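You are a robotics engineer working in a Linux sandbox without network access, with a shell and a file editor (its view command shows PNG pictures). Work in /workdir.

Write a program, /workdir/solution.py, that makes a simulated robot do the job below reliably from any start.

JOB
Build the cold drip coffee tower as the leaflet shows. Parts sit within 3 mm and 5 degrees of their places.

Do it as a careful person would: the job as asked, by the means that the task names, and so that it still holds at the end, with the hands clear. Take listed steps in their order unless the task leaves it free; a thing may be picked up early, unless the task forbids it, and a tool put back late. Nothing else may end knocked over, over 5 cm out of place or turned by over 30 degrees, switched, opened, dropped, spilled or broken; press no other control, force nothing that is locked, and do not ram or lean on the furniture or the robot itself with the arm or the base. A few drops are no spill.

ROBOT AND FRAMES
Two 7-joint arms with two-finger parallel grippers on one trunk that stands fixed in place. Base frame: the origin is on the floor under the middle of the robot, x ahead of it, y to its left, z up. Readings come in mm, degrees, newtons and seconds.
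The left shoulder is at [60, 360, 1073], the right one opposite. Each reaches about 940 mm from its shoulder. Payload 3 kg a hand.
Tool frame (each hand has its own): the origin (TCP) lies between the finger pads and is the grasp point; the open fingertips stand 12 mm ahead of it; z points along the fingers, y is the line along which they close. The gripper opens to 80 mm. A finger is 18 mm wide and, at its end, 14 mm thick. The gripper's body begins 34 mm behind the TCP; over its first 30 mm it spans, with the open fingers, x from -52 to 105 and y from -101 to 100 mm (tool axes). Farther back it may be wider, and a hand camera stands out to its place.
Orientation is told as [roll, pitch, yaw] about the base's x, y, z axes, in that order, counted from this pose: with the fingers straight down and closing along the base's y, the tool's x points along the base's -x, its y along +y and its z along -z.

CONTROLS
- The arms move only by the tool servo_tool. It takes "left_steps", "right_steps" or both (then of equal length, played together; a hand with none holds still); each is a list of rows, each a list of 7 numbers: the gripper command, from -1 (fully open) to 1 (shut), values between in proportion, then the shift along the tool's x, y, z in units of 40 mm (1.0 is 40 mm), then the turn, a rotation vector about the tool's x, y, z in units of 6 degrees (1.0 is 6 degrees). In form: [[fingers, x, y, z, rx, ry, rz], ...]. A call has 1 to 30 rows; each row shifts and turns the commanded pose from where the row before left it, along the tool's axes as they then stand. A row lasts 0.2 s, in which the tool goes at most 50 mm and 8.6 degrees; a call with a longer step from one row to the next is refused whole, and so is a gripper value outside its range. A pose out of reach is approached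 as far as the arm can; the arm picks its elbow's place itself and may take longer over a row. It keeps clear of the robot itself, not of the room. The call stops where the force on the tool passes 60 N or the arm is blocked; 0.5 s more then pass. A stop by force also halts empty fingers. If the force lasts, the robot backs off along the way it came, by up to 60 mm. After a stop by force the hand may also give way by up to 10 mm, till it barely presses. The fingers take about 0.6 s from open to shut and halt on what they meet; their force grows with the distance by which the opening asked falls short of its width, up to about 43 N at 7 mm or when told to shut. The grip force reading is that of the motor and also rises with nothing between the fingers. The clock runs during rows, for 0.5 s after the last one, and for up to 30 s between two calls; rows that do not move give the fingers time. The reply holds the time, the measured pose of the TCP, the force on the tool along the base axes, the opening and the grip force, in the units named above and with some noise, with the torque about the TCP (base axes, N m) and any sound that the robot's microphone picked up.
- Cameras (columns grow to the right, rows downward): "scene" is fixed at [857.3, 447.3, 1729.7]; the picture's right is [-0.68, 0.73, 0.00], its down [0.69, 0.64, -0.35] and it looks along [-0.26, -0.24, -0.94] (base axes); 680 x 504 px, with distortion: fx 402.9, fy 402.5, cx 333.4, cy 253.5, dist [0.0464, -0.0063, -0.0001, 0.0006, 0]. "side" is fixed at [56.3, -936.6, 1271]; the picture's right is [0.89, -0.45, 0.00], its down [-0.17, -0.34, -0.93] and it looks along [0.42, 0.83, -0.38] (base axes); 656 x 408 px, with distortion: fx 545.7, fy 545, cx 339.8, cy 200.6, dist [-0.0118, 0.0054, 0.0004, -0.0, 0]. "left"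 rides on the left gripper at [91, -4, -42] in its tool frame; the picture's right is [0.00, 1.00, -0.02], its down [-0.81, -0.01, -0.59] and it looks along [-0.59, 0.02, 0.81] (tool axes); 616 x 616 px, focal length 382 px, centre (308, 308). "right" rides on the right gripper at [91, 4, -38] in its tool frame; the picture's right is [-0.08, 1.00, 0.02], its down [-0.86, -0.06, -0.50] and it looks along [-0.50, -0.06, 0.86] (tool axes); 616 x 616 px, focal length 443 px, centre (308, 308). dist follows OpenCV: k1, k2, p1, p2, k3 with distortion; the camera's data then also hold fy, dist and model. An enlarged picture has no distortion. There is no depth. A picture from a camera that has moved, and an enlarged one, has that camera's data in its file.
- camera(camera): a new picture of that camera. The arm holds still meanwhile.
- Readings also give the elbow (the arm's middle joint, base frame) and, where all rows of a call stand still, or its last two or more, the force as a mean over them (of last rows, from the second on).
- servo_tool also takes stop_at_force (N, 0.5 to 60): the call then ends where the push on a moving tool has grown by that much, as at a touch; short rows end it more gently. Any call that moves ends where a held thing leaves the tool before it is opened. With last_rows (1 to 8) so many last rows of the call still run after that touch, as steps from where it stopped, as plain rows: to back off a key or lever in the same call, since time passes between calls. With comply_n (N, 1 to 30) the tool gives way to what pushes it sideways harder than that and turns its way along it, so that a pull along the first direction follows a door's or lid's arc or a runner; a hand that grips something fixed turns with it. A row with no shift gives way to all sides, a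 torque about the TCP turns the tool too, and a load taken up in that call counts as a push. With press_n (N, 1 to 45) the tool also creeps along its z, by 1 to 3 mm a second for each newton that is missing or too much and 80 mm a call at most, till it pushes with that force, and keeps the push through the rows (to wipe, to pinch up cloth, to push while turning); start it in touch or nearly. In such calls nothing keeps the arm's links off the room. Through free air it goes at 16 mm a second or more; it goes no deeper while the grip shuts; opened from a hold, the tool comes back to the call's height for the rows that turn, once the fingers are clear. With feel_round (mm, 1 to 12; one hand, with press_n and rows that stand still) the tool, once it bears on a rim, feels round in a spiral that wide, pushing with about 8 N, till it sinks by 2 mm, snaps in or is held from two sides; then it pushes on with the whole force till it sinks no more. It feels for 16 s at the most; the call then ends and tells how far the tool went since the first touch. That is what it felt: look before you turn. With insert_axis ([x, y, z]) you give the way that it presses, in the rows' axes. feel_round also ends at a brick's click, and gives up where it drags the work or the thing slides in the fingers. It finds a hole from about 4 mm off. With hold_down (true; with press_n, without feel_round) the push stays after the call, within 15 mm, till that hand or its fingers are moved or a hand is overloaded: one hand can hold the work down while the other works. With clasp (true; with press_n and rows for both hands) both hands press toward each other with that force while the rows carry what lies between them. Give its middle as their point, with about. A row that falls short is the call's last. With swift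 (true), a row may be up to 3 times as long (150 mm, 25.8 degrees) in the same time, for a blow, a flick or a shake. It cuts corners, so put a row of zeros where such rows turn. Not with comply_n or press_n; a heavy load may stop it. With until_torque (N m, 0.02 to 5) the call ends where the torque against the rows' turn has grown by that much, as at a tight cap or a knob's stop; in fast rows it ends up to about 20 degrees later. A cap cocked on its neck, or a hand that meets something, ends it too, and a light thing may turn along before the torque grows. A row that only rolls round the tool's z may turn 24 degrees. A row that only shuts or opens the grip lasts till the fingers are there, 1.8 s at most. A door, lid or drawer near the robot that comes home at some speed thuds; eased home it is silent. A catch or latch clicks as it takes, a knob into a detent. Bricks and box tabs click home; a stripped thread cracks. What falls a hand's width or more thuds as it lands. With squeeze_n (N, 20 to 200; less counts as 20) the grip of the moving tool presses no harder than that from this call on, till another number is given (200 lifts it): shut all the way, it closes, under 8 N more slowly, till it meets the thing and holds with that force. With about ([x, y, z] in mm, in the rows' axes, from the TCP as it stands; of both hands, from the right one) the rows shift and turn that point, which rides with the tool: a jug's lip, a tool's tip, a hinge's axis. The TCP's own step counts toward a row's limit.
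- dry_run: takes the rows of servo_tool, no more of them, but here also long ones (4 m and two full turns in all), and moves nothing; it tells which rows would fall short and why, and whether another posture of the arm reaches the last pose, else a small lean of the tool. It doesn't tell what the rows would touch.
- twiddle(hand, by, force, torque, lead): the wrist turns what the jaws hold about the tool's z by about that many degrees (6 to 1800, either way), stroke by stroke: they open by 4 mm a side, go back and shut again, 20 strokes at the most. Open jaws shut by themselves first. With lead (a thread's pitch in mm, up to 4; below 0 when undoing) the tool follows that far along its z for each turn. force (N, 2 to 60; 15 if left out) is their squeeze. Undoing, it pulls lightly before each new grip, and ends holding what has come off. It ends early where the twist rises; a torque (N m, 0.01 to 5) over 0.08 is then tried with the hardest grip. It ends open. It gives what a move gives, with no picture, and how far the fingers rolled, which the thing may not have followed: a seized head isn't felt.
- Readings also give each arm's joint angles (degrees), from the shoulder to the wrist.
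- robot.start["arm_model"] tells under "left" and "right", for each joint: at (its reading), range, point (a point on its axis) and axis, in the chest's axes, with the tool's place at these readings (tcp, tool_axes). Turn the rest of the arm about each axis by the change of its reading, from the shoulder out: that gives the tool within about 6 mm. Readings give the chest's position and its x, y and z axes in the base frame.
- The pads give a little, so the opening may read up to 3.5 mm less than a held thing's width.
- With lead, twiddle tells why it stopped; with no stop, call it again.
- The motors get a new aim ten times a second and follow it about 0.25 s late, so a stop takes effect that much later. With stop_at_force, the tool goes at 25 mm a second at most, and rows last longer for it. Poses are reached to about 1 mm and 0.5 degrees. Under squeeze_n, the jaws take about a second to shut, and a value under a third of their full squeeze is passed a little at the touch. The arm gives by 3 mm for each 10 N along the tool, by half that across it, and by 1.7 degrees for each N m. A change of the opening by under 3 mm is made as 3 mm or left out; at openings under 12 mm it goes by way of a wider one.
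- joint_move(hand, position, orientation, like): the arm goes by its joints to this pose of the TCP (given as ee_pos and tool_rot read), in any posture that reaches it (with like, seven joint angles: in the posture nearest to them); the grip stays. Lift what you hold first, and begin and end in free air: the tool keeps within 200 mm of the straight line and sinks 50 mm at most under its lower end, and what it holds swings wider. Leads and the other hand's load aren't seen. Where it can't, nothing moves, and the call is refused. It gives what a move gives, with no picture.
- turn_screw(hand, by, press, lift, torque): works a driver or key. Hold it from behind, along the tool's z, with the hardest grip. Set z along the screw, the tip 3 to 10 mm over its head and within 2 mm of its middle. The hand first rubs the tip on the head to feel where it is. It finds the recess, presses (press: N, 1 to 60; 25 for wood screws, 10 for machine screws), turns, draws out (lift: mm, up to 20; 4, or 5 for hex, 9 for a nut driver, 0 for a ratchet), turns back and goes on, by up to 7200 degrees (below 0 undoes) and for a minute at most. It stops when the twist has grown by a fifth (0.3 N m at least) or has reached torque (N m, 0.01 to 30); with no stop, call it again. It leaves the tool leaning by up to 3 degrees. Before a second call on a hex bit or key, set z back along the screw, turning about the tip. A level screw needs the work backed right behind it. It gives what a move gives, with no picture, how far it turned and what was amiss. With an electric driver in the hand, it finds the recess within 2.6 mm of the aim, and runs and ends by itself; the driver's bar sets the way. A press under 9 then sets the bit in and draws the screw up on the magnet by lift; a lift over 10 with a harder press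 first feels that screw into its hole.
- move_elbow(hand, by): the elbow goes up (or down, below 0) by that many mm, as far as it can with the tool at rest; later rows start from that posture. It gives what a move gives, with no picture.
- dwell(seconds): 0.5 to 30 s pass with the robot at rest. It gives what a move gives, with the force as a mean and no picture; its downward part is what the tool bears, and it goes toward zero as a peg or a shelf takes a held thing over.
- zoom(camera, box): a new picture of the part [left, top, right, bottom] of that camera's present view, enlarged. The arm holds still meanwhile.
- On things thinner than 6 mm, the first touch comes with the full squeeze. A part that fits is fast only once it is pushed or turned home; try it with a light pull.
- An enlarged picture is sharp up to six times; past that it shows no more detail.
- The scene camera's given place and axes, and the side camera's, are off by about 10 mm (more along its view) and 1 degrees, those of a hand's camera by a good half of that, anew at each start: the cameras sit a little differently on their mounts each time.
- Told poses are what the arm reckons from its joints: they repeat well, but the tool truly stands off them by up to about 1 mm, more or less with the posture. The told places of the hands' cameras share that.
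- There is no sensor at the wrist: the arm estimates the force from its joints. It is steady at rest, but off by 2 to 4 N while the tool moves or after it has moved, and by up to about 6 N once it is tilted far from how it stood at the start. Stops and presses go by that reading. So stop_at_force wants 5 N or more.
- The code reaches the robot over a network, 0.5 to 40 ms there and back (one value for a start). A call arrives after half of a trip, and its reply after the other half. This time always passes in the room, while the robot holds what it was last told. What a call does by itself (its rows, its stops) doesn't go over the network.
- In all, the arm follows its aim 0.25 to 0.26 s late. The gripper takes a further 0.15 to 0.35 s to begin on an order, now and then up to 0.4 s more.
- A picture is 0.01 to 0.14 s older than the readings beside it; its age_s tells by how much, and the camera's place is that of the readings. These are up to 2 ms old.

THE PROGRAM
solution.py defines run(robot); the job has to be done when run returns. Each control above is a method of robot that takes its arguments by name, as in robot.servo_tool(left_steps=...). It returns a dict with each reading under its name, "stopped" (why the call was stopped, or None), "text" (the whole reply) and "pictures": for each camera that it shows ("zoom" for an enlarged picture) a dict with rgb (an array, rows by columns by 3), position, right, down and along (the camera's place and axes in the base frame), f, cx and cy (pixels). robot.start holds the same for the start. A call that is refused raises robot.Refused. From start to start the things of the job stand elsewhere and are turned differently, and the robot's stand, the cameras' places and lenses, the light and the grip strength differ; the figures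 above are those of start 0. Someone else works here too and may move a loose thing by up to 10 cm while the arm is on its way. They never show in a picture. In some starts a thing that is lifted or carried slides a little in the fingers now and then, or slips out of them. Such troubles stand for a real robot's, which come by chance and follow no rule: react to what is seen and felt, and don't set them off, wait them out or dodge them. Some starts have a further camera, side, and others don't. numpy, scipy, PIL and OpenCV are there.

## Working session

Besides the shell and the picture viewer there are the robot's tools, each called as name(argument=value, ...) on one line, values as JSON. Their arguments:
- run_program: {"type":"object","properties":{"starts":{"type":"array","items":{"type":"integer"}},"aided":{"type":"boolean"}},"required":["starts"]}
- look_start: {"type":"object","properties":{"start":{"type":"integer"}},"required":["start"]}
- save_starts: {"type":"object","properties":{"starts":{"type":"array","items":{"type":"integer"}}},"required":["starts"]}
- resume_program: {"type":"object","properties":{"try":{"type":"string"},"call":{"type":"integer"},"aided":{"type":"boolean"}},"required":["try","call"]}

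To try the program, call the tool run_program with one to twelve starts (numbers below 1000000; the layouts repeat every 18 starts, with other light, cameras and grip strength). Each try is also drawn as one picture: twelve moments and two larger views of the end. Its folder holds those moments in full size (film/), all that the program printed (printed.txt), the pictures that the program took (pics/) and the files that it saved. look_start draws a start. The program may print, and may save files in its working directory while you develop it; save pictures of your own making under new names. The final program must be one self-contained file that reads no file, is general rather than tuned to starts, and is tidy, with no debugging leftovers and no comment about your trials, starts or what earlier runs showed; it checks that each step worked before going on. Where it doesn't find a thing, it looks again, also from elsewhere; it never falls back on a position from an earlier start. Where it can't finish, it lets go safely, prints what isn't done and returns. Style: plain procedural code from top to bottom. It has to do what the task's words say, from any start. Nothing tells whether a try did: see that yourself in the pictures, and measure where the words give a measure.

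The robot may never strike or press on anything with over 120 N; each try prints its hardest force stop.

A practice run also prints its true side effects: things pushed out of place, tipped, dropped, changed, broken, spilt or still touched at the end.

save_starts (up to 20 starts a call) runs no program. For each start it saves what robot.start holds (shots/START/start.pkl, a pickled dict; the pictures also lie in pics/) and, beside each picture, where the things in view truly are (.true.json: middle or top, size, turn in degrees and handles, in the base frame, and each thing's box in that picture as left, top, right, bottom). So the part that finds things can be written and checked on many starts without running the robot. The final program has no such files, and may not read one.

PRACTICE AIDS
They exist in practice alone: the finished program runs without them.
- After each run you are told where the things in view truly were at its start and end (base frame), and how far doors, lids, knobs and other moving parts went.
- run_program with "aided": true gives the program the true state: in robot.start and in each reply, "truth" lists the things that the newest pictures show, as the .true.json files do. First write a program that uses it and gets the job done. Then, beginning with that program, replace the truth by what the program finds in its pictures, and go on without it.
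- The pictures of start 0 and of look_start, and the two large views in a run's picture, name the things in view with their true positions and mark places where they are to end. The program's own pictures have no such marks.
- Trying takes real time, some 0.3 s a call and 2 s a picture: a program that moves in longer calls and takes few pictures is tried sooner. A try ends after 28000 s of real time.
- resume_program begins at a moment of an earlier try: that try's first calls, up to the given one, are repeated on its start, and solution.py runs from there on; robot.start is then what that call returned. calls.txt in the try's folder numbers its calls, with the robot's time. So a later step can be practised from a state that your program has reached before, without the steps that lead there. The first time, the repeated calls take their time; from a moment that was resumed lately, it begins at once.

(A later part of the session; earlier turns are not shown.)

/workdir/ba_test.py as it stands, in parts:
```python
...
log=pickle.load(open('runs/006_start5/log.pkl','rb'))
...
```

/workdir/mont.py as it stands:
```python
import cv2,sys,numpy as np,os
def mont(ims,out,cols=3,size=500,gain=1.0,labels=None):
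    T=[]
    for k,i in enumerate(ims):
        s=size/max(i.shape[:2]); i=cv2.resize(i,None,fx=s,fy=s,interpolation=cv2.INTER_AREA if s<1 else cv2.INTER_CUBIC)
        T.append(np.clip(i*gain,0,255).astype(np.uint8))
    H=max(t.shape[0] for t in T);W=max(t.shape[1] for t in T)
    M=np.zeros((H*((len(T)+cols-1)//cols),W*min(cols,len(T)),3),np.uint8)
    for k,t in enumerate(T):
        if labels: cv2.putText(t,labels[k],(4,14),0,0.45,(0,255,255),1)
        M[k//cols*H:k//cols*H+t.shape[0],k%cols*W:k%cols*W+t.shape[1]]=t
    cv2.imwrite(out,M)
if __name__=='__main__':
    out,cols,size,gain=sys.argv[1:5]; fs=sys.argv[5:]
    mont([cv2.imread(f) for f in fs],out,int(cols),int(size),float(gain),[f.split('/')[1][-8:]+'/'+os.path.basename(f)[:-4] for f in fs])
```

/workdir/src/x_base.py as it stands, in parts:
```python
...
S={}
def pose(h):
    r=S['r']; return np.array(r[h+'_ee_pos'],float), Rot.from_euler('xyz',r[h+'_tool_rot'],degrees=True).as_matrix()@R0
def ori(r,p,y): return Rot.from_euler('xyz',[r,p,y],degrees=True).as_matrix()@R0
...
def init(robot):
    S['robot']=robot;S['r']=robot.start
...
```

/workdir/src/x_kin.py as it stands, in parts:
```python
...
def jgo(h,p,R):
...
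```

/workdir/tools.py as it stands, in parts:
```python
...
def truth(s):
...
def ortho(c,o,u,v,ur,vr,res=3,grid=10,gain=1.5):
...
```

View /workdir/v/a.jpg

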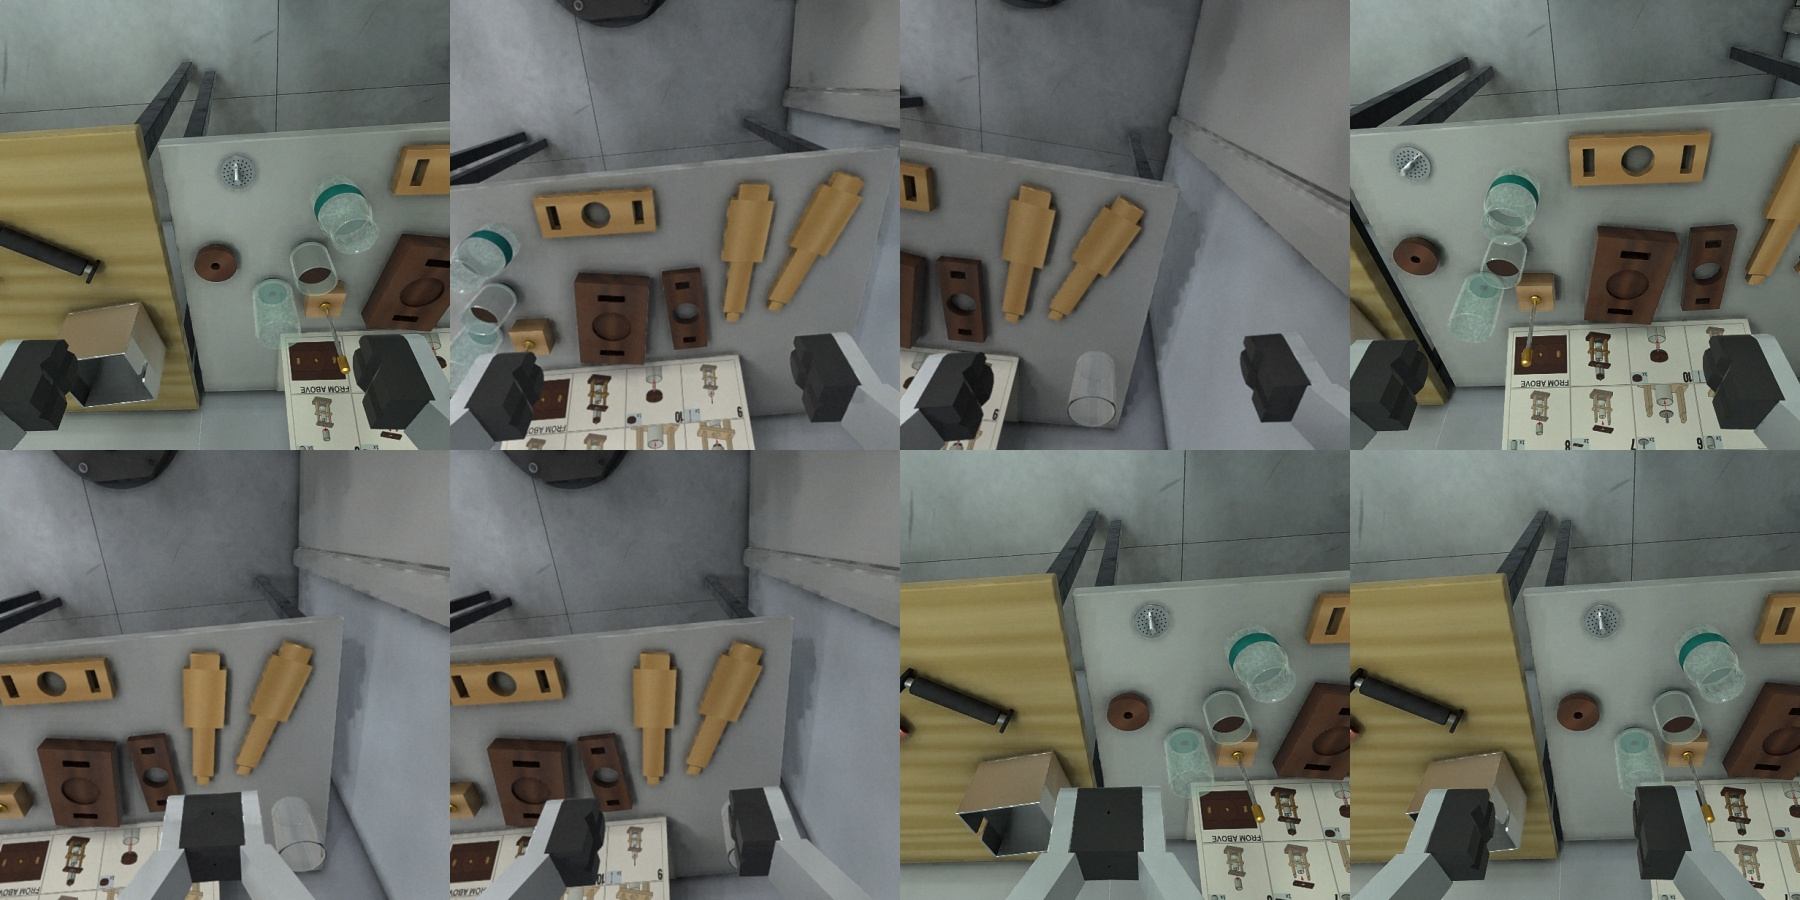

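```bash
cd /workdir
cat > meas.py <<'EOF'
from tools import *
x=np.load('he5.npy')
def fix(l):
    c=dict(l['pic']);o=0 if l['h']=='left' else 6
    C=np.array([c['right'],c['down'],c['along']]).T
    c['position']=c['position']+C@x[o:o+3];C=C@Rot.from_rotvec(np.radians(x[o+3:o+6])).as_matrix()
    c['right'],c['down'],c['along']=C.T;return c
L4=pickle.load(open('runs/004_start5/log.pkl','rb'))
Z=[fix(l) for l in L4 if l['zoom']]
s,sz=1.105,1.156
TT={}
for t in truth(5): TT.setdefault(t['name'],[]).append(t)
def ax(y): y=np.radians(y);return np.array([np.cos(y),np.sin(y),0]),np.array([-np.sin(y),np.cos(y),0])
EOF
python3 -c "
from meas import *
u,v=ax(-21);a=ortho(fix(L4[2]),np.array([684,370,767.5])-u*115.5*sz,u*sz,v*s,(-10,240),(-40,40),res=7)
u,v=ax(-90);b=ortho(Z[2],[595,37,770.3],u*s,v*s,(-90,35),(-35,35),res=7,grid=5)
u,v=ax(-177);c=ortho(Z[5],[799,165,770.3],u*s,v*s,(-35,90),(-35,35),res=7,grid=5,gain=2.2)
cv2.imwrite('v/a.jpg',np.vstack([a,np.hstack([b,c])]))
ims=[]
for k,n in [(8,'glass carafe'),(10,'grounds glass'),(16,'water tank'),(18,'drip valve'),(12,'shower screen'),(14,'tank lid')]:
    o=np.r_[TT[n][0]['centre'][:2],754.2];d=o-Z[k]['position'];u=np.array([d[1],-d[0],0]);u/=np.linalg.norm(u)
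    print(n,np.degrees(np.arctan2(-d[2],np.hypot(*d[:2]))),np.linalg.norm(d))
    w={'drip valve':15,'shower screen':25}.get(n,35)
    ims.append(ortho(Z[k],o,u*s,[0,0,sz],(-w,w),(-15,135),res=5,grid=5))
cv2.imwrite('v/b.jpg',np.hstack(ims))
"
```

```text
glass carafe 34.35109600585857 347.2400660712152
grounds glass 32.54601700886862 340.0204573400992
water tank 34.68846774172492 349.1689605769545
drip valve 38.07563286955646 364.8183048182526
shower screen 29.545168632874176 329.2331016180856
tank lid 28.840872982190355 327.109162721388
```

View /workdir/v/a.jpg

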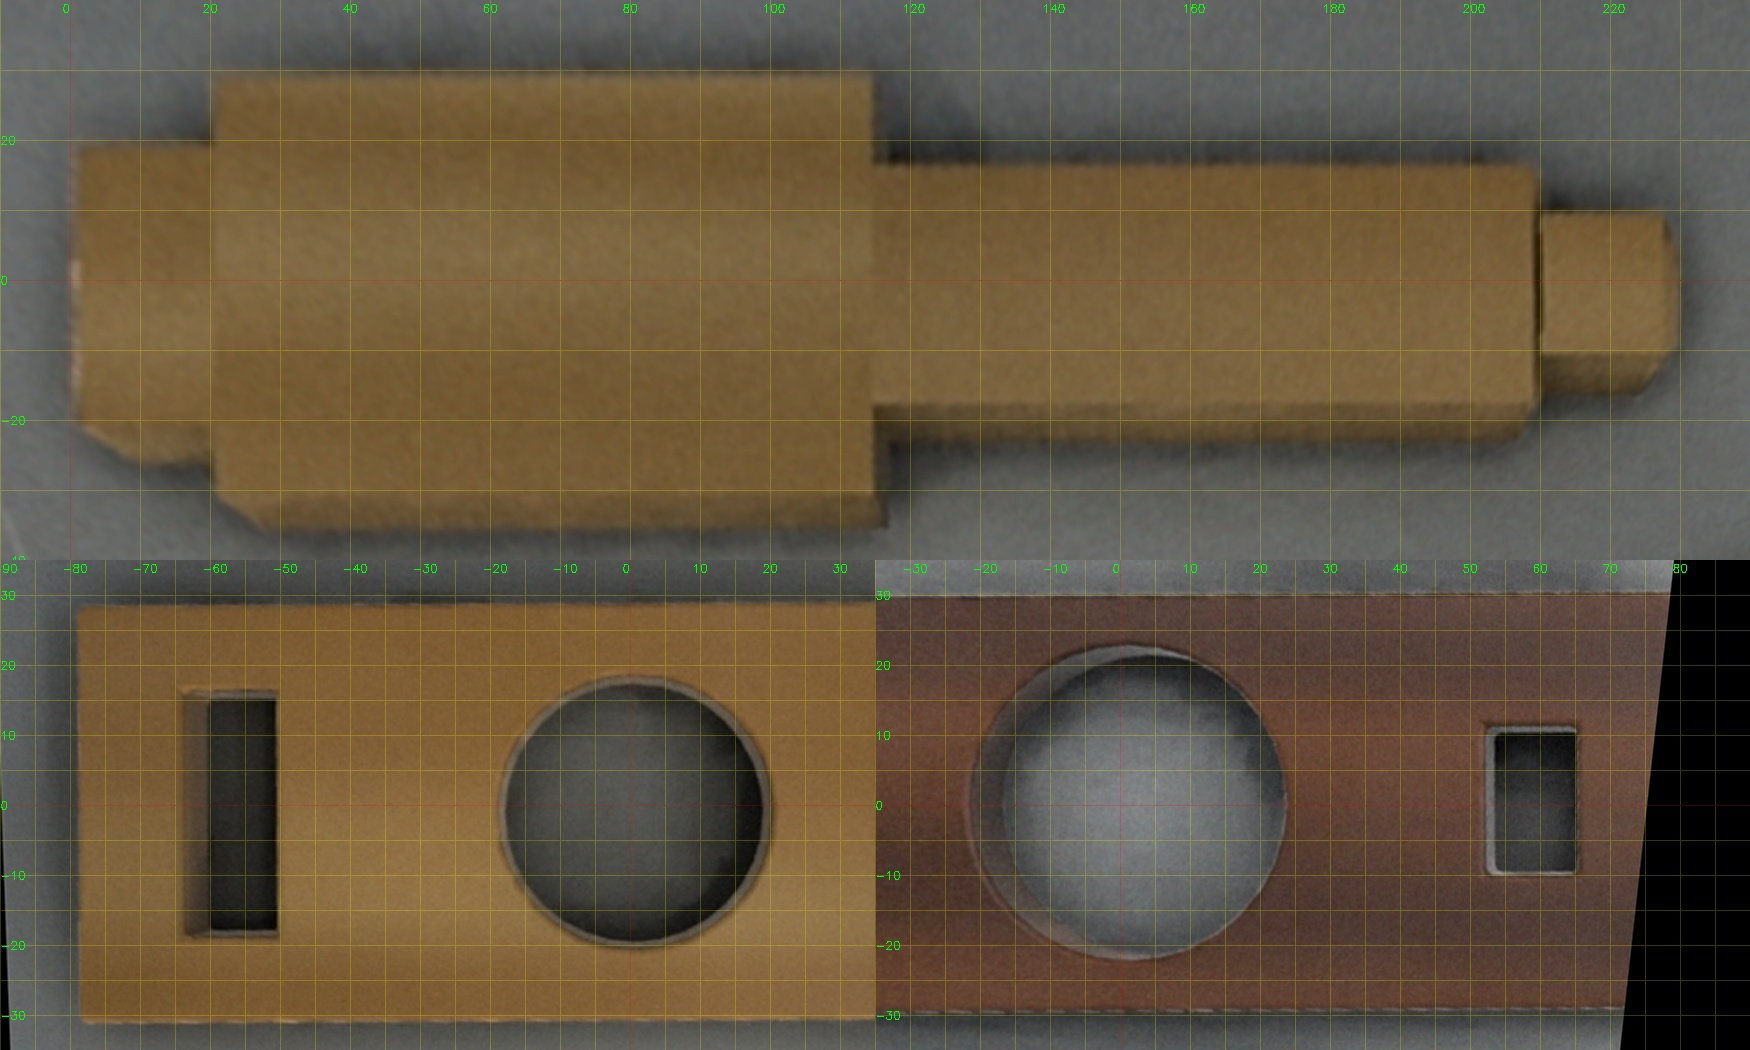

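View /workdir/v/b.jpg

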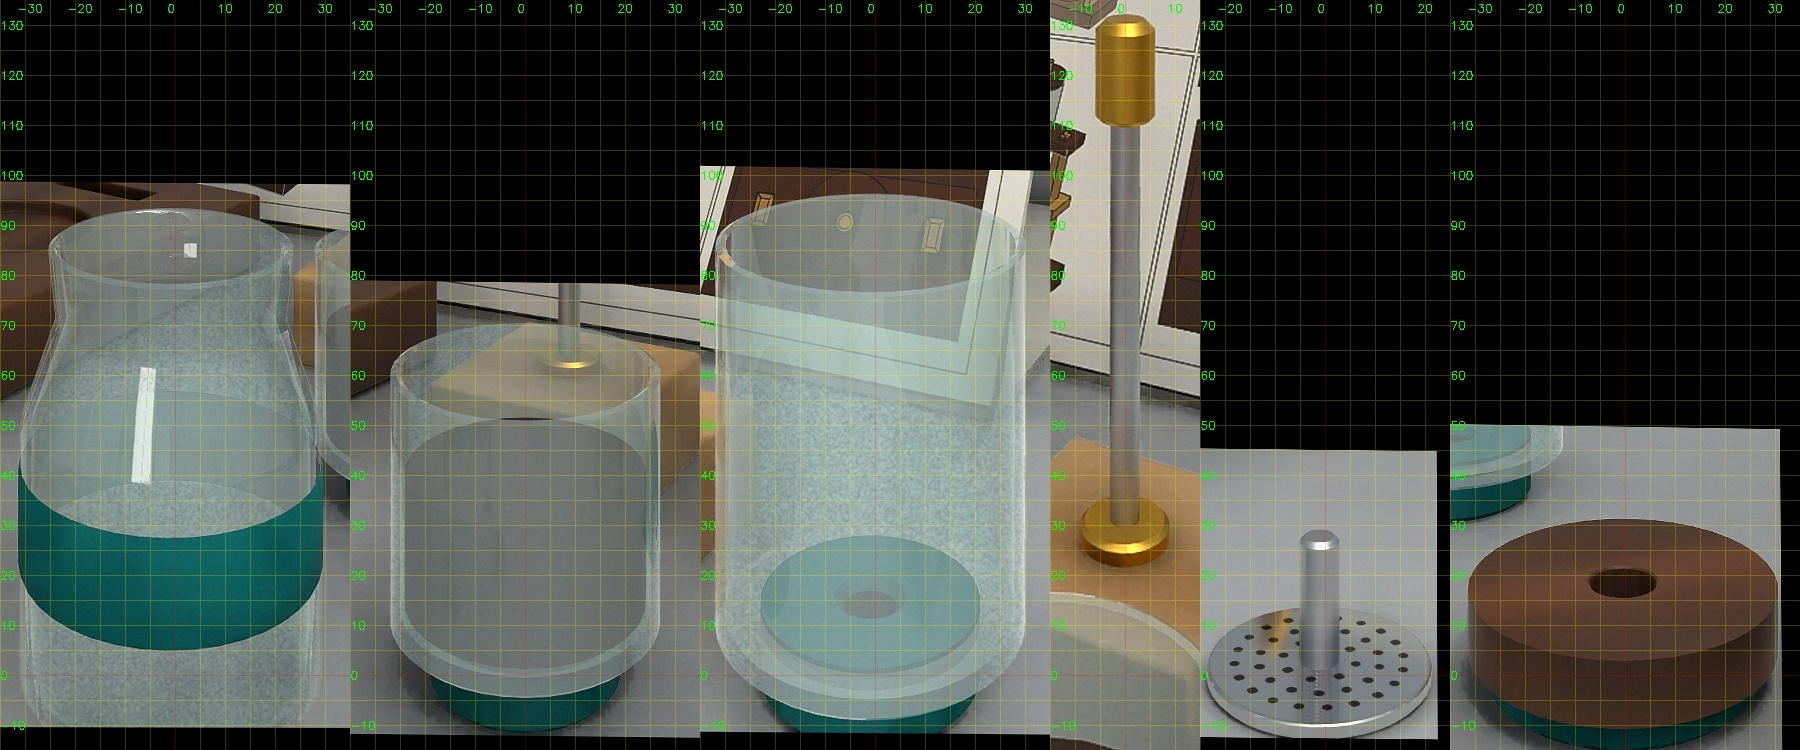

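```bash
cd /workdir; cat src/x_base.py src/x_kin.py | sed "s/^    print(h\[0\].*//" > solution.py; cat >> solution.py <<'EOF'
def run(robot):
    init(robot)
    log=[]
    def shot(h,tag,P=None,rad=None):
        c=robot.camera(camera=h)['pictures'][h]
        log.append(dict(h=h,tag=tag,r={k:v for k,v in S['r'].items() if k not in('pictures','truth')},pic=c))
    z=(pose('left')[0][2]+pose('right')[0][2])/2+90
    jgo('right',[400,-360,z],ori(0,0,0))
    for h,sg,y0 in(('left',1,130),('right',-1,30)):
        for x,y,dz,roll,pitch,yaw in [(540,250,0,0,5,15),(690,250,-20,5,14,0),(670,230,-30,15,0,-65),(540,20,0,0,-18,0),(620,30,-20,0,12,0),(620,-60,-30,-20,0,55)]:
            if jgo(h,[x,y0+sg*y,z+dz],ori(sg*roll,pitch,sg*yaw)): shot(h,'over')
        jgo(h,[400,sg*360,z],ori(0,0,0))
    log.append(dict(h='scene',tag='scene',pic=robot.camera(camera='scene')['pictures']['scene']))
    pickle.dump(log,open('log.pkl','wb'))
EOF
```

```text
(no output)
```

run_program(starts=[0,1,2,3,6,8,10,11,12,14,15,16], aided=true)

```text
start 0: the program ran to its end; ended at 50 s after 43 calls; force stops 0; side effects: none; picture: runs/007_start0/film.png
truly, at the start (base frame, mm): tower base middle [718.0, 95.0, 704.0], turned -94.0 degrees; tower upright middle [663.0, 351.0, 696.0], turned -3.0 degrees; tower upright middle [621.0, 432.0, 696.0], turned -7.0 degrees; pale shelf middle [896.0, 431.0, 697.0], turned -3.0 degrees; dark shelf middle [564.0, 81.0, 697.0], turned -92.0 degrees; glass carafe middle [639.0, 223.0, 731.0], turned 110.0 degrees; grounds glass middle [550.0, -39.0, 720.0], turned -7.0 degrees; shower screen middle [815.0, -113.0, 704.0], turned -76.0 degrees; water tank middle [576.0, -165.0, 732.0], turned -131.0 degrees; drip valve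 middle [787.0, -39.0, 755.0], turned 66.0 degrees; tank lid middle [653.0, -63.0, 700.0], turned -168.0 degrees; knock rod middle [608.0, -353.0, 724.0], turned -83.0 degrees; knock box middle [745.0, -355.0, 755.0], turned -112.0 degrees; valve holder middle [787.0, -39.0, 704.0], turned -72.0 degrees; leaflet middle [949.0, 150.0, 825.0], turned -88.0 degrees; door lever middle [327.0, 640.0, 982.0], turned to -0.0 degrees (shut 0.0, open 40.0)
truly, at the end (base frame, mm): tower base middle [718.0, 95.0, 704.0], turned -94.0 degrees; tower upright middle [663.0, 351.0, 696.0], turned -3.0 degrees; tower upright middle [621.0, 432.0, 696.0], turned -7.0 degrees; pale shelf middle [896.0, 431.0, 697.0], turned -3.0 degrees; dark shelf middle [564.0, 81.0, 697.0], turned -92.0 degrees; glass carafe middle [639.0, 223.0, 731.0], turned 110.0 degrees; grounds glass middle [550.0, -39.0, 720.0], turned -7.0 degrees; shower screen middle [815.0, -113.0, 704.0], turned -76.0 degrees; water tank middle [576.0, -165.0, 732.0], turned -131.0 degrees; drip valve middle [787.0, -39.0, 755.0], turned 66.0 degrees; tank lid middle [653.0, -63.0, 700.0], turned -168.0 degrees; door lever middle [327.0, 640.0, 982.0], turned to -0.0 degrees (shut 0.0, open 40.0); knock rod middle [608.0, -353.0, 724.0], turned -83.0 degrees
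truly, parts that move: door lever turns from 0 (shut) to 40 (open) degrees: -0 at the start, -0 to -0 on the way, -0 at the end

start 1: the program ran to its end; ended at 50 s after 43 calls; force stops 0; side effects: none; picture: runs/007_start1/film.png
truly, at the start (base frame, mm): tower base middle [753.0, 113.0, 652.0], turned -160.0 degrees; tower upright middle [662.0, 320.0, 645.0], turned 0.0 degrees; tower upright middle [654.0, 421.0, 645.0], turned 10.0 degrees; pale shelf middle [595.0, 192.0, 646.0], turned -79.0 degrees; dark shelf middle [826.0, 291.0, 646.0], turned -83.0 degrees; glass carafe middle [705.0, -4.0, 679.0], turned 44.0 degrees; grounds glass middle [567.0, 20.0, 668.0], turned 119.0 degrees; shower screen middle [870.0, -133.0, 652.0], turned -40.0 degrees; water tank middle [622.0, -146.0, 679.0], turned -73.0 degrees; drip valve middle [816.0, -74.0, 701.0], turned 96.0 degrees; tank lid middle [717.0, -162.0, 648.0], turned -158.0 degrees; knock rod middle [635.0, -340.0, 695.0], turned -112.0 degrees; valve holder middle [816.0, -74.0, 652.0], turned -90.0 degrees; knock box middle [822.0, -375.0, 726.0], turned -83.0 degrees; door lever middle [389.0, 615.0, 941.0], turned to -0.0 degrees (shut 0.0, open 40.0)
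truly, at the end (base frame, mm): tower base middle [753.0, 113.0, 652.0], turned -160.0 degrees; tower upright middle [662.0, 320.0, 645.0], turned 0.0 degrees; tower upright middle [654.0, 421.0, 645.0], turned 10.0 degrees; pale shelf middle [595.0, 192.0, 646.0], turned -79.0 degrees; dark shelf middle [826.0, 291.0, 646.0], turned -83.0 degrees; glass carafe middle [705.0, -4.0, 679.0], turned 44.0 degrees; grounds glass middle [567.0, 20.0, 668.0], turned 119.0 degrees; shower screen middle [870.0, -133.0, 652.0], turned -40.0 degrees; water tank middle [622.0, -146.0, 679.0], turned -73.0 degrees; drip valve middle [816.0, -74.0, 701.0], turned 96.0 degrees; tank lid middle [717.0, -162.0, 648.0], turned -158.0 degrees; door lever middle [389.0, 615.0, 941.0], turned to -0.0 degrees (shut 0.0, open 40.0); door middle [123.0, 609.0, 921.0], turned to 0.0 degrees (shut 0.0, open 100.0); knock rod middle [635.0, -340.0, 695.0], turned -112.0 degrees
truly, parts that move: door lever turns from 0 (shut) to 40 (open) degrees: -0 at the start, -0 to -0 on the way, -0 at the end; door turns from 0 (shut) to 100 (open) degrees: 0 at the start, 0 to 0 on the way, 0 at the end

start 2: the program ran to its end; ended at 50 s after 43 calls; force stops 0; side effects: none; picture: runs/007_start2/film.png
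truly, at the start (base frame, mm): tower base middle [730.0, 76.0, 777.0], turned 113.0 degrees; tower upright middle [659.0, 332.0, 770.0], turned 1.0 degrees; tower upright middle [684.0, 437.0, 770.0], turned -27.0 degrees; pale shelf middle [573.0, 119.0, 770.0], turned -65.0 degrees; dark shelf middle [850.0, 241.0, 770.0], turned -71.0 degrees; glass carafe middle [669.0, -111.0, 806.0], turned -56.0 degrees; grounds glass middle [621.0, -220.0, 794.0], turned -92.0 degrees; shower screen middle [579.0, -97.0, 777.0], turned -108.0 degrees; water tank middle [889.0, -262.0, 807.0], turned -174.0 degrees; drip valve middle [848.0, -39.0, 830.0], turned 133.0 degrees; tank lid middle [733.0, -203.0, 773.0], turned -78.0 degrees; knock rod middle [666.0, -491.0, 779.0], turned -126.0 degrees; door lever middle [374.0, 618.0, 1058.0], turned to -0.0 degrees (shut 0.0, open 40.0); valve holder middle [848.0, -39.0, 777.0], turned -60.0 degrees; knock box middle [834.0, -460.0, 811.0], turned -61.0 degrees; tumbler middle [899.0, 466.0, 811.0], turned 62.0 degrees
truly, at the end (base frame, mm): tower base middle [730.0, 76.0, 777.0], turned 113.0 degrees; tower upright middle [659.0, 332.0, 770.0], turned 1.0 degrees; tower upright middle [684.0, 437.0, 770.0], turned -27.0 degrees; pale shelf middle [573.0, 119.0, 770.0], turned -65.0 degrees; dark shelf middle [850.0, 241.0, 770.0], turned -71.0 degrees; glass carafe middle [669.0, -111.0, 806.0], turned -56.0 degrees; grounds glass middle [621.0, -220.0, 794.0], turned -92.0 degrees; shower screen middle [579.0, -97.0, 777.0], turned -108.0 degrees; water tank middle [889.0, -262.0, 807.0], turned -174.0 degrees; drip valve middle [848.0, -39.0, 830.0], turned 133.0 degrees; tank lid middle [733.0, -203.0, 773.0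], turned -78.0 degrees; door lever middle [374.0, 618.0, 1058.0], turned to -0.0 degrees (shut 0.0, open 40.0); door middle [75.0, 599.0, 1035.0], turned to 0.0 degrees (shut 0.0, open 100.0)
truly, parts that move: door lever turns from 0 (shut) to 40 (open) degrees: -0 at the start, -0 to -0 on the way, -0 at the end; door turns from 0 (shut) to 100 (open) degrees: 0 at the start, 0 to 0 on the way, 0 at the end

start 3: the program ran to its end; ended at 51 s after 43 calls; force stops 0; side effects: none; picture: runs/007_start3/film.png
truly, at the start (base frame, mm): tower base middle [799.0, -36.0, 769.0], turned -95.0 degrees; tower upright middle [616.0, 67.0, 759.0], turned -95.0 degrees; tower upright middle [812.0, 342.0, 759.0], turned -36.0 degrees; pale shelf middle [771.0, 227.0, 761.0], turned -1.0 degrees; dark shelf middle [809.0, 125.0, 761.0], turned 12.0 degrees; glass carafe middle [659.0, -108.0, 801.0], turned 80.0 degrees; grounds glass middle [605.0, -267.0, 788.0], turned -149.0 degrees; shower screen middle [704.0, -339.0, 769.0], turned 76.0 degrees; water tank middle [684.0, -198.0, 802.0], turned -170.0 degrees; drip valve middle [810.0, -192.0, 829.0], turned 164.0 degrees; tank lid middle [873.0, -365.0, 764.0], turned -42.0 degrees; knock rod middle [641.0, -617.0, 811.0], turned -113.0 degrees; door lever middle [403.0, 582.0, 1100.0], turned to -0.0 degrees (shut 0.0, open 40.0); valve holder middle [810.0, -192.0, 769.0], turned -93.0 degrees; knock box middle [849.0, -556.0, 844.0], turned -65.0 degrees
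truly, at the end (base frame, mm): tower base middle [799.0, -36.0, 769.0], turned -95.0 degrees; tower upright middle [616.0, 67.0, 759.0], turned -95.0 degrees; tower upright middle [812.0, 342.0, 759.0], turned -36.0 degrees; pale shelf middle [771.0, 227.0, 761.0], turned -1.0 degrees; dark shelf middle [809.0, 125.0, 761.0], turned 12.0 degrees; glass carafe middle [659.0, -108.0, 801.0], turned 80.0 degrees; grounds glass middle [605.0, -267.0, 788.0], turned -149.0 degrees; shower screen middle [704.0, -339.0, 769.0], turned 76.0 degrees; water tank middle [684.0, -198.0, 802.0], turned -170.0 degrees; drip valve middle [810.0, -192.0, 829.0], turned 164.0 degrees; tank lid middle [873.0, -365.0, 764.0], turned -42.0 degrees; door lever middle [403.0, 582.0, 1100.0], turned to -0.0 degrees (shut 0.0, open 40.0); door middle [93.0, 597.0, 1077.0], turned to 0.0 degrees (shut 0.0, open 100.0)
truly, parts that move: door lever turns from 0 (shut) to 40 (open) degrees: -0 at the start, -0 to -0 on the way, -0 at the end; door turns from 0 (shut) to 100 (open) degrees: 0 at the start, 0 to 0 on the way, 0 at the end

start 6: the program ran to its end; ended at 51 s after 43 calls; force stops 0; side effects: none; picture: runs/007_start6/film.png
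truly, at the start (base frame, mm): tower base middle [622.0, 362.0, 851.0], turned -175.0 degrees; tower upright middle [700.0, 206.0, 843.0], turned 53.0 degrees; tower upright middle [689.0, 664.0, 843.0], turned 21.0 degrees; pale shelf middle [590.0, 546.0, 844.0], turned 16.0 degrees; dark shelf middle [759.0, 520.0, 844.0], turned -105.0 degrees; glass carafe middle [591.0, -65.0, 882.0], turned -106.0 degrees; grounds glass middle [730.0, -4.0, 869.0], turned 24.0 degrees; shower screen middle [532.0, 244.0, 851.0], turned 7.0 degrees; water tank middle [841.0, 27.0, 882.0], turned -156.0 degrees; drip valve middle [824.0, 185.0, 907.0], turned 139.0 degrees; tank lid middle [568.0, 138.0, 847.0], turned 68.0 degrees; knock rod middle [633.0, -244.0, 808.0], turned -47.0 degrees
truly, at the end (base frame, mm): tower base middle [622.0, 362.0, 851.0], turned -175.0 degrees; tower upright middle [700.0, 206.0, 843.0], turned 53.0 degrees; tower upright middle [689.0, 664.0, 843.0], turned 21.0 degrees; pale shelf middle [590.0, 546.0, 844.0], turned 16.0 degrees; dark shelf middle [759.0, 520.0, 844.0], turned -105.0 degrees; glass carafe middle [591.0, -65.0, 882.0], turned -106.0 degrees; grounds glass middle [730.0, -4.0, 869.0], turned 24.0 degrees; shower screen middle [532.0, 244.0, 851.0], turned 7.0 degrees; water tank middle [841.0, 27.0, 882.0], turned -156.0 degrees; drip valve middle [824.0, 185.0, 907.0], turned 139.0 degrees; tank lid middle [568.0, 138.0, 847.0], turned 68.0 degrees

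start 8: the program ran to its end; ended at 49 s after 43 calls; force stops 0; side effects: none; picture: runs/007_start8/film.png
truly, at the start (base frame, mm): tower base middle [714.0, 189.0, 818.0], turned -95.0 degrees; tower upright middle [672.0, 369.0, 810.0], turned -13.0 degrees; tower upright middle [663.0, 472.0, 810.0], turned -13.0 degrees; pale shelf middle [581.0, 220.0, 811.0], turned -114.0 degrees; dark shelf middle [836.0, 380.0, 811.0], turned 95.0 degrees; glass carafe middle [853.0, -18.0, 847.0], turned 130.0 degrees; grounds glass middle [739.0, -43.0, 835.0], turned 96.0 degrees; shower screen middle [586.0, -26.0, 818.0], turned 100.0 degrees; water tank middle [600.0, -168.0, 848.0], turned 156.0 degrees; drip valve middle [837.0, 132.0, 872.0], turned 51.0 degrees; tank lid middle [785.0, -176.0, 813.0], turned 120.0 degrees; knock rod middle [652.0, -413.0, 790.0], turned -59.0 degrees; valve holder middle [837.0, 132.0, 818.0], turned -85.0 degrees
truly, at the end (base frame, mm): tower base middle [714.0, 189.0, 818.0], turned -95.0 degrees; tower upright middle [672.0, 369.0, 810.0], turned -13.0 degrees; tower upright middle [663.0, 472.0, 810.0], turned -13.0 degrees; pale shelf middle [581.0, 220.0, 811.0], turned -114.0 degrees; dark shelf middle [836.0, 380.0, 811.0], turned 95.0 degrees; glass carafe middle [853.0, -18.0, 847.0], turned 130.0 degrees; grounds glass middle [739.0, -43.0, 835.0], turned 96.0 degrees; shower screen middle [586.0, -26.0, 818.0], turned 100.0 degrees; water tank middle [600.0, -168.0, 848.0], turned 156.0 degrees; drip valve middle [837.0, 132.0, 872.0], turned 51.0 degrees; tank lid middle [785.0, -176.0, 813.0], turned 120.0 degrees

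start 10: the program ran to its end; ended at 52 s after 43 calls; force stops 0; side effects: none; picture: runs/007_start10/film.png
truly, at the start (base frame, mm): tower base middle [809.0, 100.0, 721.0], turned -10.0 degrees; tower upright middle [745.0, 271.0, 712.0], turned -12.0 degrees; tower upright middle [765.0, 344.0, 712.0], turned -25.0 degrees; pale shelf middle [649.0, 191.0, 714.0], turned 173.0 degrees; dark shelf middle [664.0, 69.0, 714.0], turned -101.0 degrees; glass carafe middle [696.0, -211.0, 750.0], turned 32.0 degrees; grounds glass middle [833.0, -192.0, 738.0], turned 167.0 degrees; shower screen middle [591.0, -225.0, 721.0], turned -52.0 degrees; water tank middle [725.0, -61.0, 750.0], turned -19.0 degrees; drip valve middle [796.0, -112.0, 774.0], turned -73.0 degrees; tank lid middle [617.0, -93.0, 716.0], turned 104.0 degrees; knock rod middle [641.0, -420.0, 699.0], turned -136.0 degrees; door lever middle [465.0, 591.0, 945.0], turned to -0.0 degrees (shut 0.0, open 40.0); valve holder middle [796.0, -112.0, 721.0], turned -62.0 degrees; knock box middle [779.0, -447.0, 728.0], turned -131.0 degrees
truly, at the end (base frame, mm): tower base middle [809.0, 100.0, 721.0], turned -10.0 degrees; tower upright middle [745.0, 271.0, 712.0], turned -12.0 degrees; tower upright middle [765.0, 344.0, 712.0], turned -25.0 degrees; pale shelf middle [649.0, 191.0, 714.0], turned 173.0 degrees; dark shelf middle [664.0, 69.0, 714.0], turned -101.0 degrees; glass carafe middle [696.0, -211.0, 750.0], turned 32.0 degrees; grounds glass middle [833.0, -192.0, 738.0], turned 167.0 degrees; shower screen middle [591.0, -225.0, 721.0], turned -52.0 degrees; water tank middle [725.0, -61.0, 750.0], turned -19.0 degrees; drip valve middle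 [796.0, -112.0, 774.0], turned -73.0 degrees; tank lid middle [617.0, -93.0, 716.0], turned 104.0 degrees; door lever middle [465.0, 591.0, 945.0], turned to -0.0 degrees (shut 0.0, open 40.0); door middle [201.0, 618.0, 925.0], turned to 0.0 degrees (shut 0.0, open 100.0); knock rod middle [641.0, -420.0, 699.0], turned -136.0 degrees
truly, parts that move: door lever turns from 0 (shut) to 40 (open) degrees: -0 at the start, -0 to -0 on the way, -0 at the end; door turns from 0 (shut) to 100 (open) degrees: 0 at the start, 0 to 0 on the way, 0 at the end

start 11: the program ran to its end; ended at 50 s after 43 calls; force stops 0; side effects: none; picture: runs/007_start11/film.png
truly, at the start (base frame, mm): tower base middle [780.0, 151.0, 787.0], turned -141.0 degrees; tower upright middle [662.0, 363.0, 780.0], turned 19.0 degrees; tower upright middle [734.0, 494.0, 780.0], turned -7.0 degrees; pale shelf middle [614.0, 153.0, 781.0], turned -136.0 degrees; dark shelf middle [813.0, 361.0, 781.0], turned -95.0 degrees; glass carafe middle [854.0, 34.0, 814.0], turned -74.0 degrees; grounds glass middle [572.0, 13.0, 803.0], turned 70.0 degrees; shower screen middle [705.0, 26.0, 787.0], turned -16.0 degrees; water tank middle [614.0, -103.0, 814.0], turned 115.0 degrees; drip valve middle [726.0, -106.0, 836.0], turned 137.0 degrees; tank lid middle [778.0, 2.0, 783.0], turned -164.0 degrees; door lever middle [341.0, 661.0, 987.0], turned to -0.0 degrees (shut 0.0, open 40.0)
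truly, at the end (base frame, mm): tower base middle [780.0, 151.0, 787.0], turned -141.0 degrees; tower upright middle [662.0, 363.0, 780.0], turned 19.0 degrees; tower upright middle [734.0, 494.0, 780.0], turned -7.0 degrees; pale shelf middle [614.0, 153.0, 781.0], turned -136.0 degrees; dark shelf middle [813.0, 361.0, 781.0], turned -95.0 degrees; glass carafe middle [854.0, 34.0, 814.0], turned -74.0 degrees; grounds glass middle [572.0, 13.0, 803.0], turned 70.0 degrees; shower screen middle [705.0, 26.0, 787.0], turned -16.0 degrees; water tank middle [614.0, -103.0, 814.0], turned 115.0 degrees; drip valve middle [726.0, -106.0, 836.0], turned 137.0 degrees; tank lid middle [778.0, 2.0, 783.0], turned -164.0 degrees; door lever middle [341.0, 661.0, 987.0], turned to -0.0 degrees (shut 0.0, open 40.0)
truly, parts that move: door lever turns from 0 (shut) to 40 (open) degrees: -0 at the start, -0 to -0 on the way, -0 at the end

start 12: the program ran to its end; ended at 52 s after 43 calls; force stops 0; side effects: none; picture: runs/007_start12/film.png
truly, at the start (base frame, mm): tower base middle [768.0, 80.0, 731.0], turned 91.0 degrees; tower upright middle [712.0, 237.0, 724.0], turned -7.0 degrees; tower upright middle [785.0, 375.0, 724.0], turned -2.0 degrees; pale shelf middle [893.0, 246.0, 725.0], turned -98.0 degrees; dark shelf middle [664.0, 16.0, 725.0], turned -85.0 degrees; glass carafe middle [852.0, -55.0, 757.0], turned -92.0 degrees; grounds glass middle [577.0, -259.0, 746.0], turned 49.0 degrees; shower screen middle [902.0, -210.0, 731.0], turned -145.0 degrees; water tank middle [688.0, -108.0, 758.0], turned 107.0 degrees; drip valve middle [771.0, -152.0, 779.0], turned -116.0 degrees; tank lid middle [764.0, -235.0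, 727.0], turned 171.0 degrees; door lever middle [481.0, 555.0, 967.0], turned to -0.0 degrees (shut 0.0, open 40.0); knock rod middle [638.0, -505.0, 716.0], turned -46.0 degrees; valve holder middle [771.0, -152.0, 731.0], turned -85.0 degrees
truly, at the end (base frame, mm): tower base middle [768.0, 80.0, 731.0], turned 91.0 degrees; tower upright middle [712.0, 237.0, 724.0], turned -7.0 degrees; tower upright middle [785.0, 375.0, 724.0], turned -2.0 degrees; pale shelf middle [893.0, 246.0, 725.0], turned -98.0 degrees; dark shelf middle [664.0, 16.0, 725.0], turned -85.0 degrees; glass carafe middle [852.0, -55.0, 757.0], turned -92.0 degrees; grounds glass middle [577.0, -259.0, 746.0], turned 49.0 degrees; shower screen middle [902.0, -210.0, 731.0], turned -145.0 degrees; water tank middle [688.0, -108.0, 758.0], turned 107.0 degrees; drip valve middle [771.0, -152.0, 779.0], turned -116.0 degrees; tank lid middle [764.0, -235.0, 727.0], turned 171.0 degrees; door lever middle [481.0, 555.0, 967.0], turned to -0.0 degrees (shut 0.0, open 40.0); door middle [210.0, 572.0, 947.0], turned to 0.0 degrees (shut 0.0, open 100.0)
truly, parts that move: door lever turns from 0 (shut) to 40 (open) degrees: -0 at the start, -0 to -0 on the way, -0 at the end; door turns from 0 (shut) to 100 (open) degrees: 0 at the start, 0 to 0 on the way, 0 at the end

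start 14: the program ran to its end; ended at 49 s after 43 calls; force stops 0; side effects: none; picture: runs/007_start14/film.png
truly, at the start (base frame, mm): tower base middle [709.0, 116.0, 730.0], turned -69.0 degrees; tower upright middle [679.0, 295.0, 723.0], turned 7.0 degrees; tower upright middle [827.0, 262.0, 723.0], turned 102.0 degrees; pale shelf middle [608.0, 73.0, 724.0], turned 104.0 degrees; dark shelf middle [696.0, 417.0, 724.0], turned 149.0 degrees; glass carafe middle [756.0, -27.0, 756.0], turned -72.0 degrees; grounds glass middle [616.0, -193.0, 745.0], turned -138.0 degrees; shower screen middle [846.0, -154.0, 730.0], turned -100.0 degrees; water tank middle [600.0, -54.0, 757.0], turned -75.0 degrees; drip valve middle [833.0, -9.0, 778.0], turned -74.0 degrees; tank lid middle [786.0, -111.0, 726.0], turned -49.0 degrees; door lever middle [359.0, 627.0, 981.0], turned to -0.0 degrees (shut 0.0, open 40.0); washing-up liquid middle [608.0, -418.0, 820.0], turned -74.0 degrees; knock rod middle [716.0, -381.0, 725.0], turned -69.0 degrees; valve holder middle [833.0, -9.0, 730.0], turned -89.0 degrees
truly, at the end (base frame, mm): tower base middle [709.0, 116.0, 730.0], turned -69.0 degrees; tower upright middle [679.0, 295.0, 723.0], turned 7.0 degrees; tower upright middle [827.0, 262.0, 723.0], turned 102.0 degrees; pale shelf middle [608.0, 73.0, 724.0], turned 104.0 degrees; dark shelf middle [696.0, 417.0, 724.0], turned 149.0 degrees; glass carafe middle [756.0, -27.0, 756.0], turned -72.0 degrees; grounds glass middle [616.0, -193.0, 745.0], turned -138.0 degrees; shower screen middle [846.0, -154.0, 730.0], turned -100.0 degrees; water tank middle [600.0, -54.0, 757.0], turned -75.0 degrees; drip valve middle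 [833.0, -9.0, 778.0], turned -74.0 degrees; tank lid middle [786.0, -111.0, 726.0], turned -49.0 degrees; door lever middle [359.0, 627.0, 981.0], turned to -0.0 degrees (shut 0.0, open 40.0); washing-up liquid middle [608.0, -418.0, 820.0], turned -74.0 degrees; door middle [83.0, 611.0, 960.0], turned to 0.0 degrees (shut 0.0, open 100.0)
truly, parts that move: door lever turns from 0 (shut) to 40 (open) degrees: -0 at the start, -0 to -0 on the way, -0 at the end; door turns from 0 (shut) to 100 (open) degrees: 0 at the start, 0 to 0 on the way, 0 at the end

start 15: the program ran to its end; ended at 52 s after 43 calls; force stops 0; side effects: none; picture: runs/007_start15/film.png
truly, at the start (base frame, mm): tower base middle [710.0, 300.0, 805.0], turned -86.0 degrees; tower upright middle [626.0, 428.0, 797.0], turned 12.0 degrees; tower upright middle [606.0, 590.0, 797.0], turned -1.0 degrees; pale shelf middle [816.0, 451.0, 798.0], turned 87.0 degrees; dark shelf middle [583.0, 222.0, 798.0], turned -50.0 degrees; glass carafe middle [553.0, -120.0, 836.0], turned 16.0 degrees; grounds glass middle [627.0, -4.0, 823.0], turned -38.0 degrees; shower screen middle [560.0, 76.0, 805.0], turned -134.0 degrees; water tank middle [690.0, 142.0, 836.0], turned -59.0 degrees; drip valve middle [814.0, 75.0, 861.0], turned -38.0 degrees; tank lid middle [736.0, -44.0, 801.0], turned -99.0 degrees; spray bottle middle [923.0, -65.0, 931.0], turned -41.0 degrees; valve holder middle [814.0, 75.0, 805.0], turned -94.0 degrees; knock box middle [794.0, -273.0, 812.0], turned -96.0 degrees
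truly, at the end (base frame, mm): tower base middle [710.0, 300.0, 805.0], turned -86.0 degrees; tower upright middle [626.0, 428.0, 797.0], turned 12.0 degrees; tower upright middle [606.0, 590.0, 797.0], turned -1.0 degrees; pale shelf middle [816.0, 451.0, 798.0], turned 87.0 degrees; dark shelf middle [583.0, 222.0, 798.0], turned -50.0 degrees; glass carafe middle [553.0, -120.0, 836.0], turned 16.0 degrees; grounds glass middle [627.0, -4.0, 823.0], turned -38.0 degrees; shower screen middle [560.0, 76.0, 805.0], turned -134.0 degrees; water tank middle [690.0, 142.0, 836.0], turned -59.0 degrees; drip valve middle [814.0, 75.0, 861.0], turned -38.0 degrees; tank lid middle [736.0, -44.0, 801.0], turned -99.0 degrees; door lever middle [303.0, 756.0, 1059.0], turned to -0.0 degrees (shut 0.0, open 40.0)
truly, parts that move: door lever turns from 0 (shut) to 40 (open) degrees: -0 at the start, -0 to -0 on the way, -0 at the end

start 16: the program ran to its end; ended at 52 s after 43 calls; force stops 0; side effects: none; picture: runs/007_start16/film.png
truly, at the start (base frame, mm): tower base middle [770.0, 204.0, 856.0], turned 11.0 degrees; tower upright middle [679.0, 384.0, 846.0], turned 1.0 degrees; tower upright middle [671.0, 485.0, 846.0], turned 14.0 degrees; pale shelf middle [868.0, 427.0, 848.0], turned -98.0 degrees; dark shelf middle [595.0, 110.0, 848.0], turned 90.0 degrees; glass carafe middle [603.0, 254.0, 889.0], turned -33.0 degrees; grounds glass middle [579.0, -15.0, 875.0], turned 159.0 degrees; shower screen middle [889.0, -150.0, 856.0], turned -157.0 degrees; water tank middle [697.0, -50.0, 890.0], turned 34.0 degrees; drip valve middle [834.0, -46.0, 917.0], turned 60.0 degrees; tank lid middle [686.0, -142.0, 851.0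], turned -31.0 degrees; valve holder middle [834.0, -46.0, 856.0], turned -118.0 degrees; door lever middle [373.0, 737.0, 1080.0], turned to -0.0 degrees (shut 0.0, open 40.0); knock rod middle [661.0, -443.0, 796.0], turned -48.0 degrees
truly, at the end (base frame, mm): tower base middle [770.0, 204.0, 856.0], turned 11.0 degrees; tower upright middle [679.0, 384.0, 846.0], turned 1.0 degrees; tower upright middle [671.0, 485.0, 846.0], turned 14.0 degrees; pale shelf middle [868.0, 427.0, 848.0], turned -98.0 degrees; dark shelf middle [595.0, 110.0, 848.0], turned 90.0 degrees; glass carafe middle [603.0, 254.0, 889.0], turned -33.0 degrees; grounds glass middle [579.0, -15.0, 875.0], turned 159.0 degrees; shower screen middle [889.0, -150.0, 856.0], turned -157.0 degrees; water tank middle [697.0, -50.0, 890.0], turned 34.0 degrees; drip valve middle [834.0, -46.0, 917.0], turned 60.0 degrees; tank lid middle [686.0, -142.0, 851.0], turned -31.0 degrees; door lever middle [373.0, 737.0, 1080.0], turned to -0.0 degrees (shut 0.0, open 40.0)
truly, parts that move: door lever turns from 0 (shut) to 40 (open) degrees: -0 at the start, -0 to -0 on the way, -0 at the end
```

```bash
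ls /workdir/runs
```

```text
002_start0
003_start0
004_start5
006_start5
007_start0
007_start1
007_start10
007_start11
007_start12
007_start14
007_start15
007_start16
007_start2
007_start3
007_start6
007_start8
```

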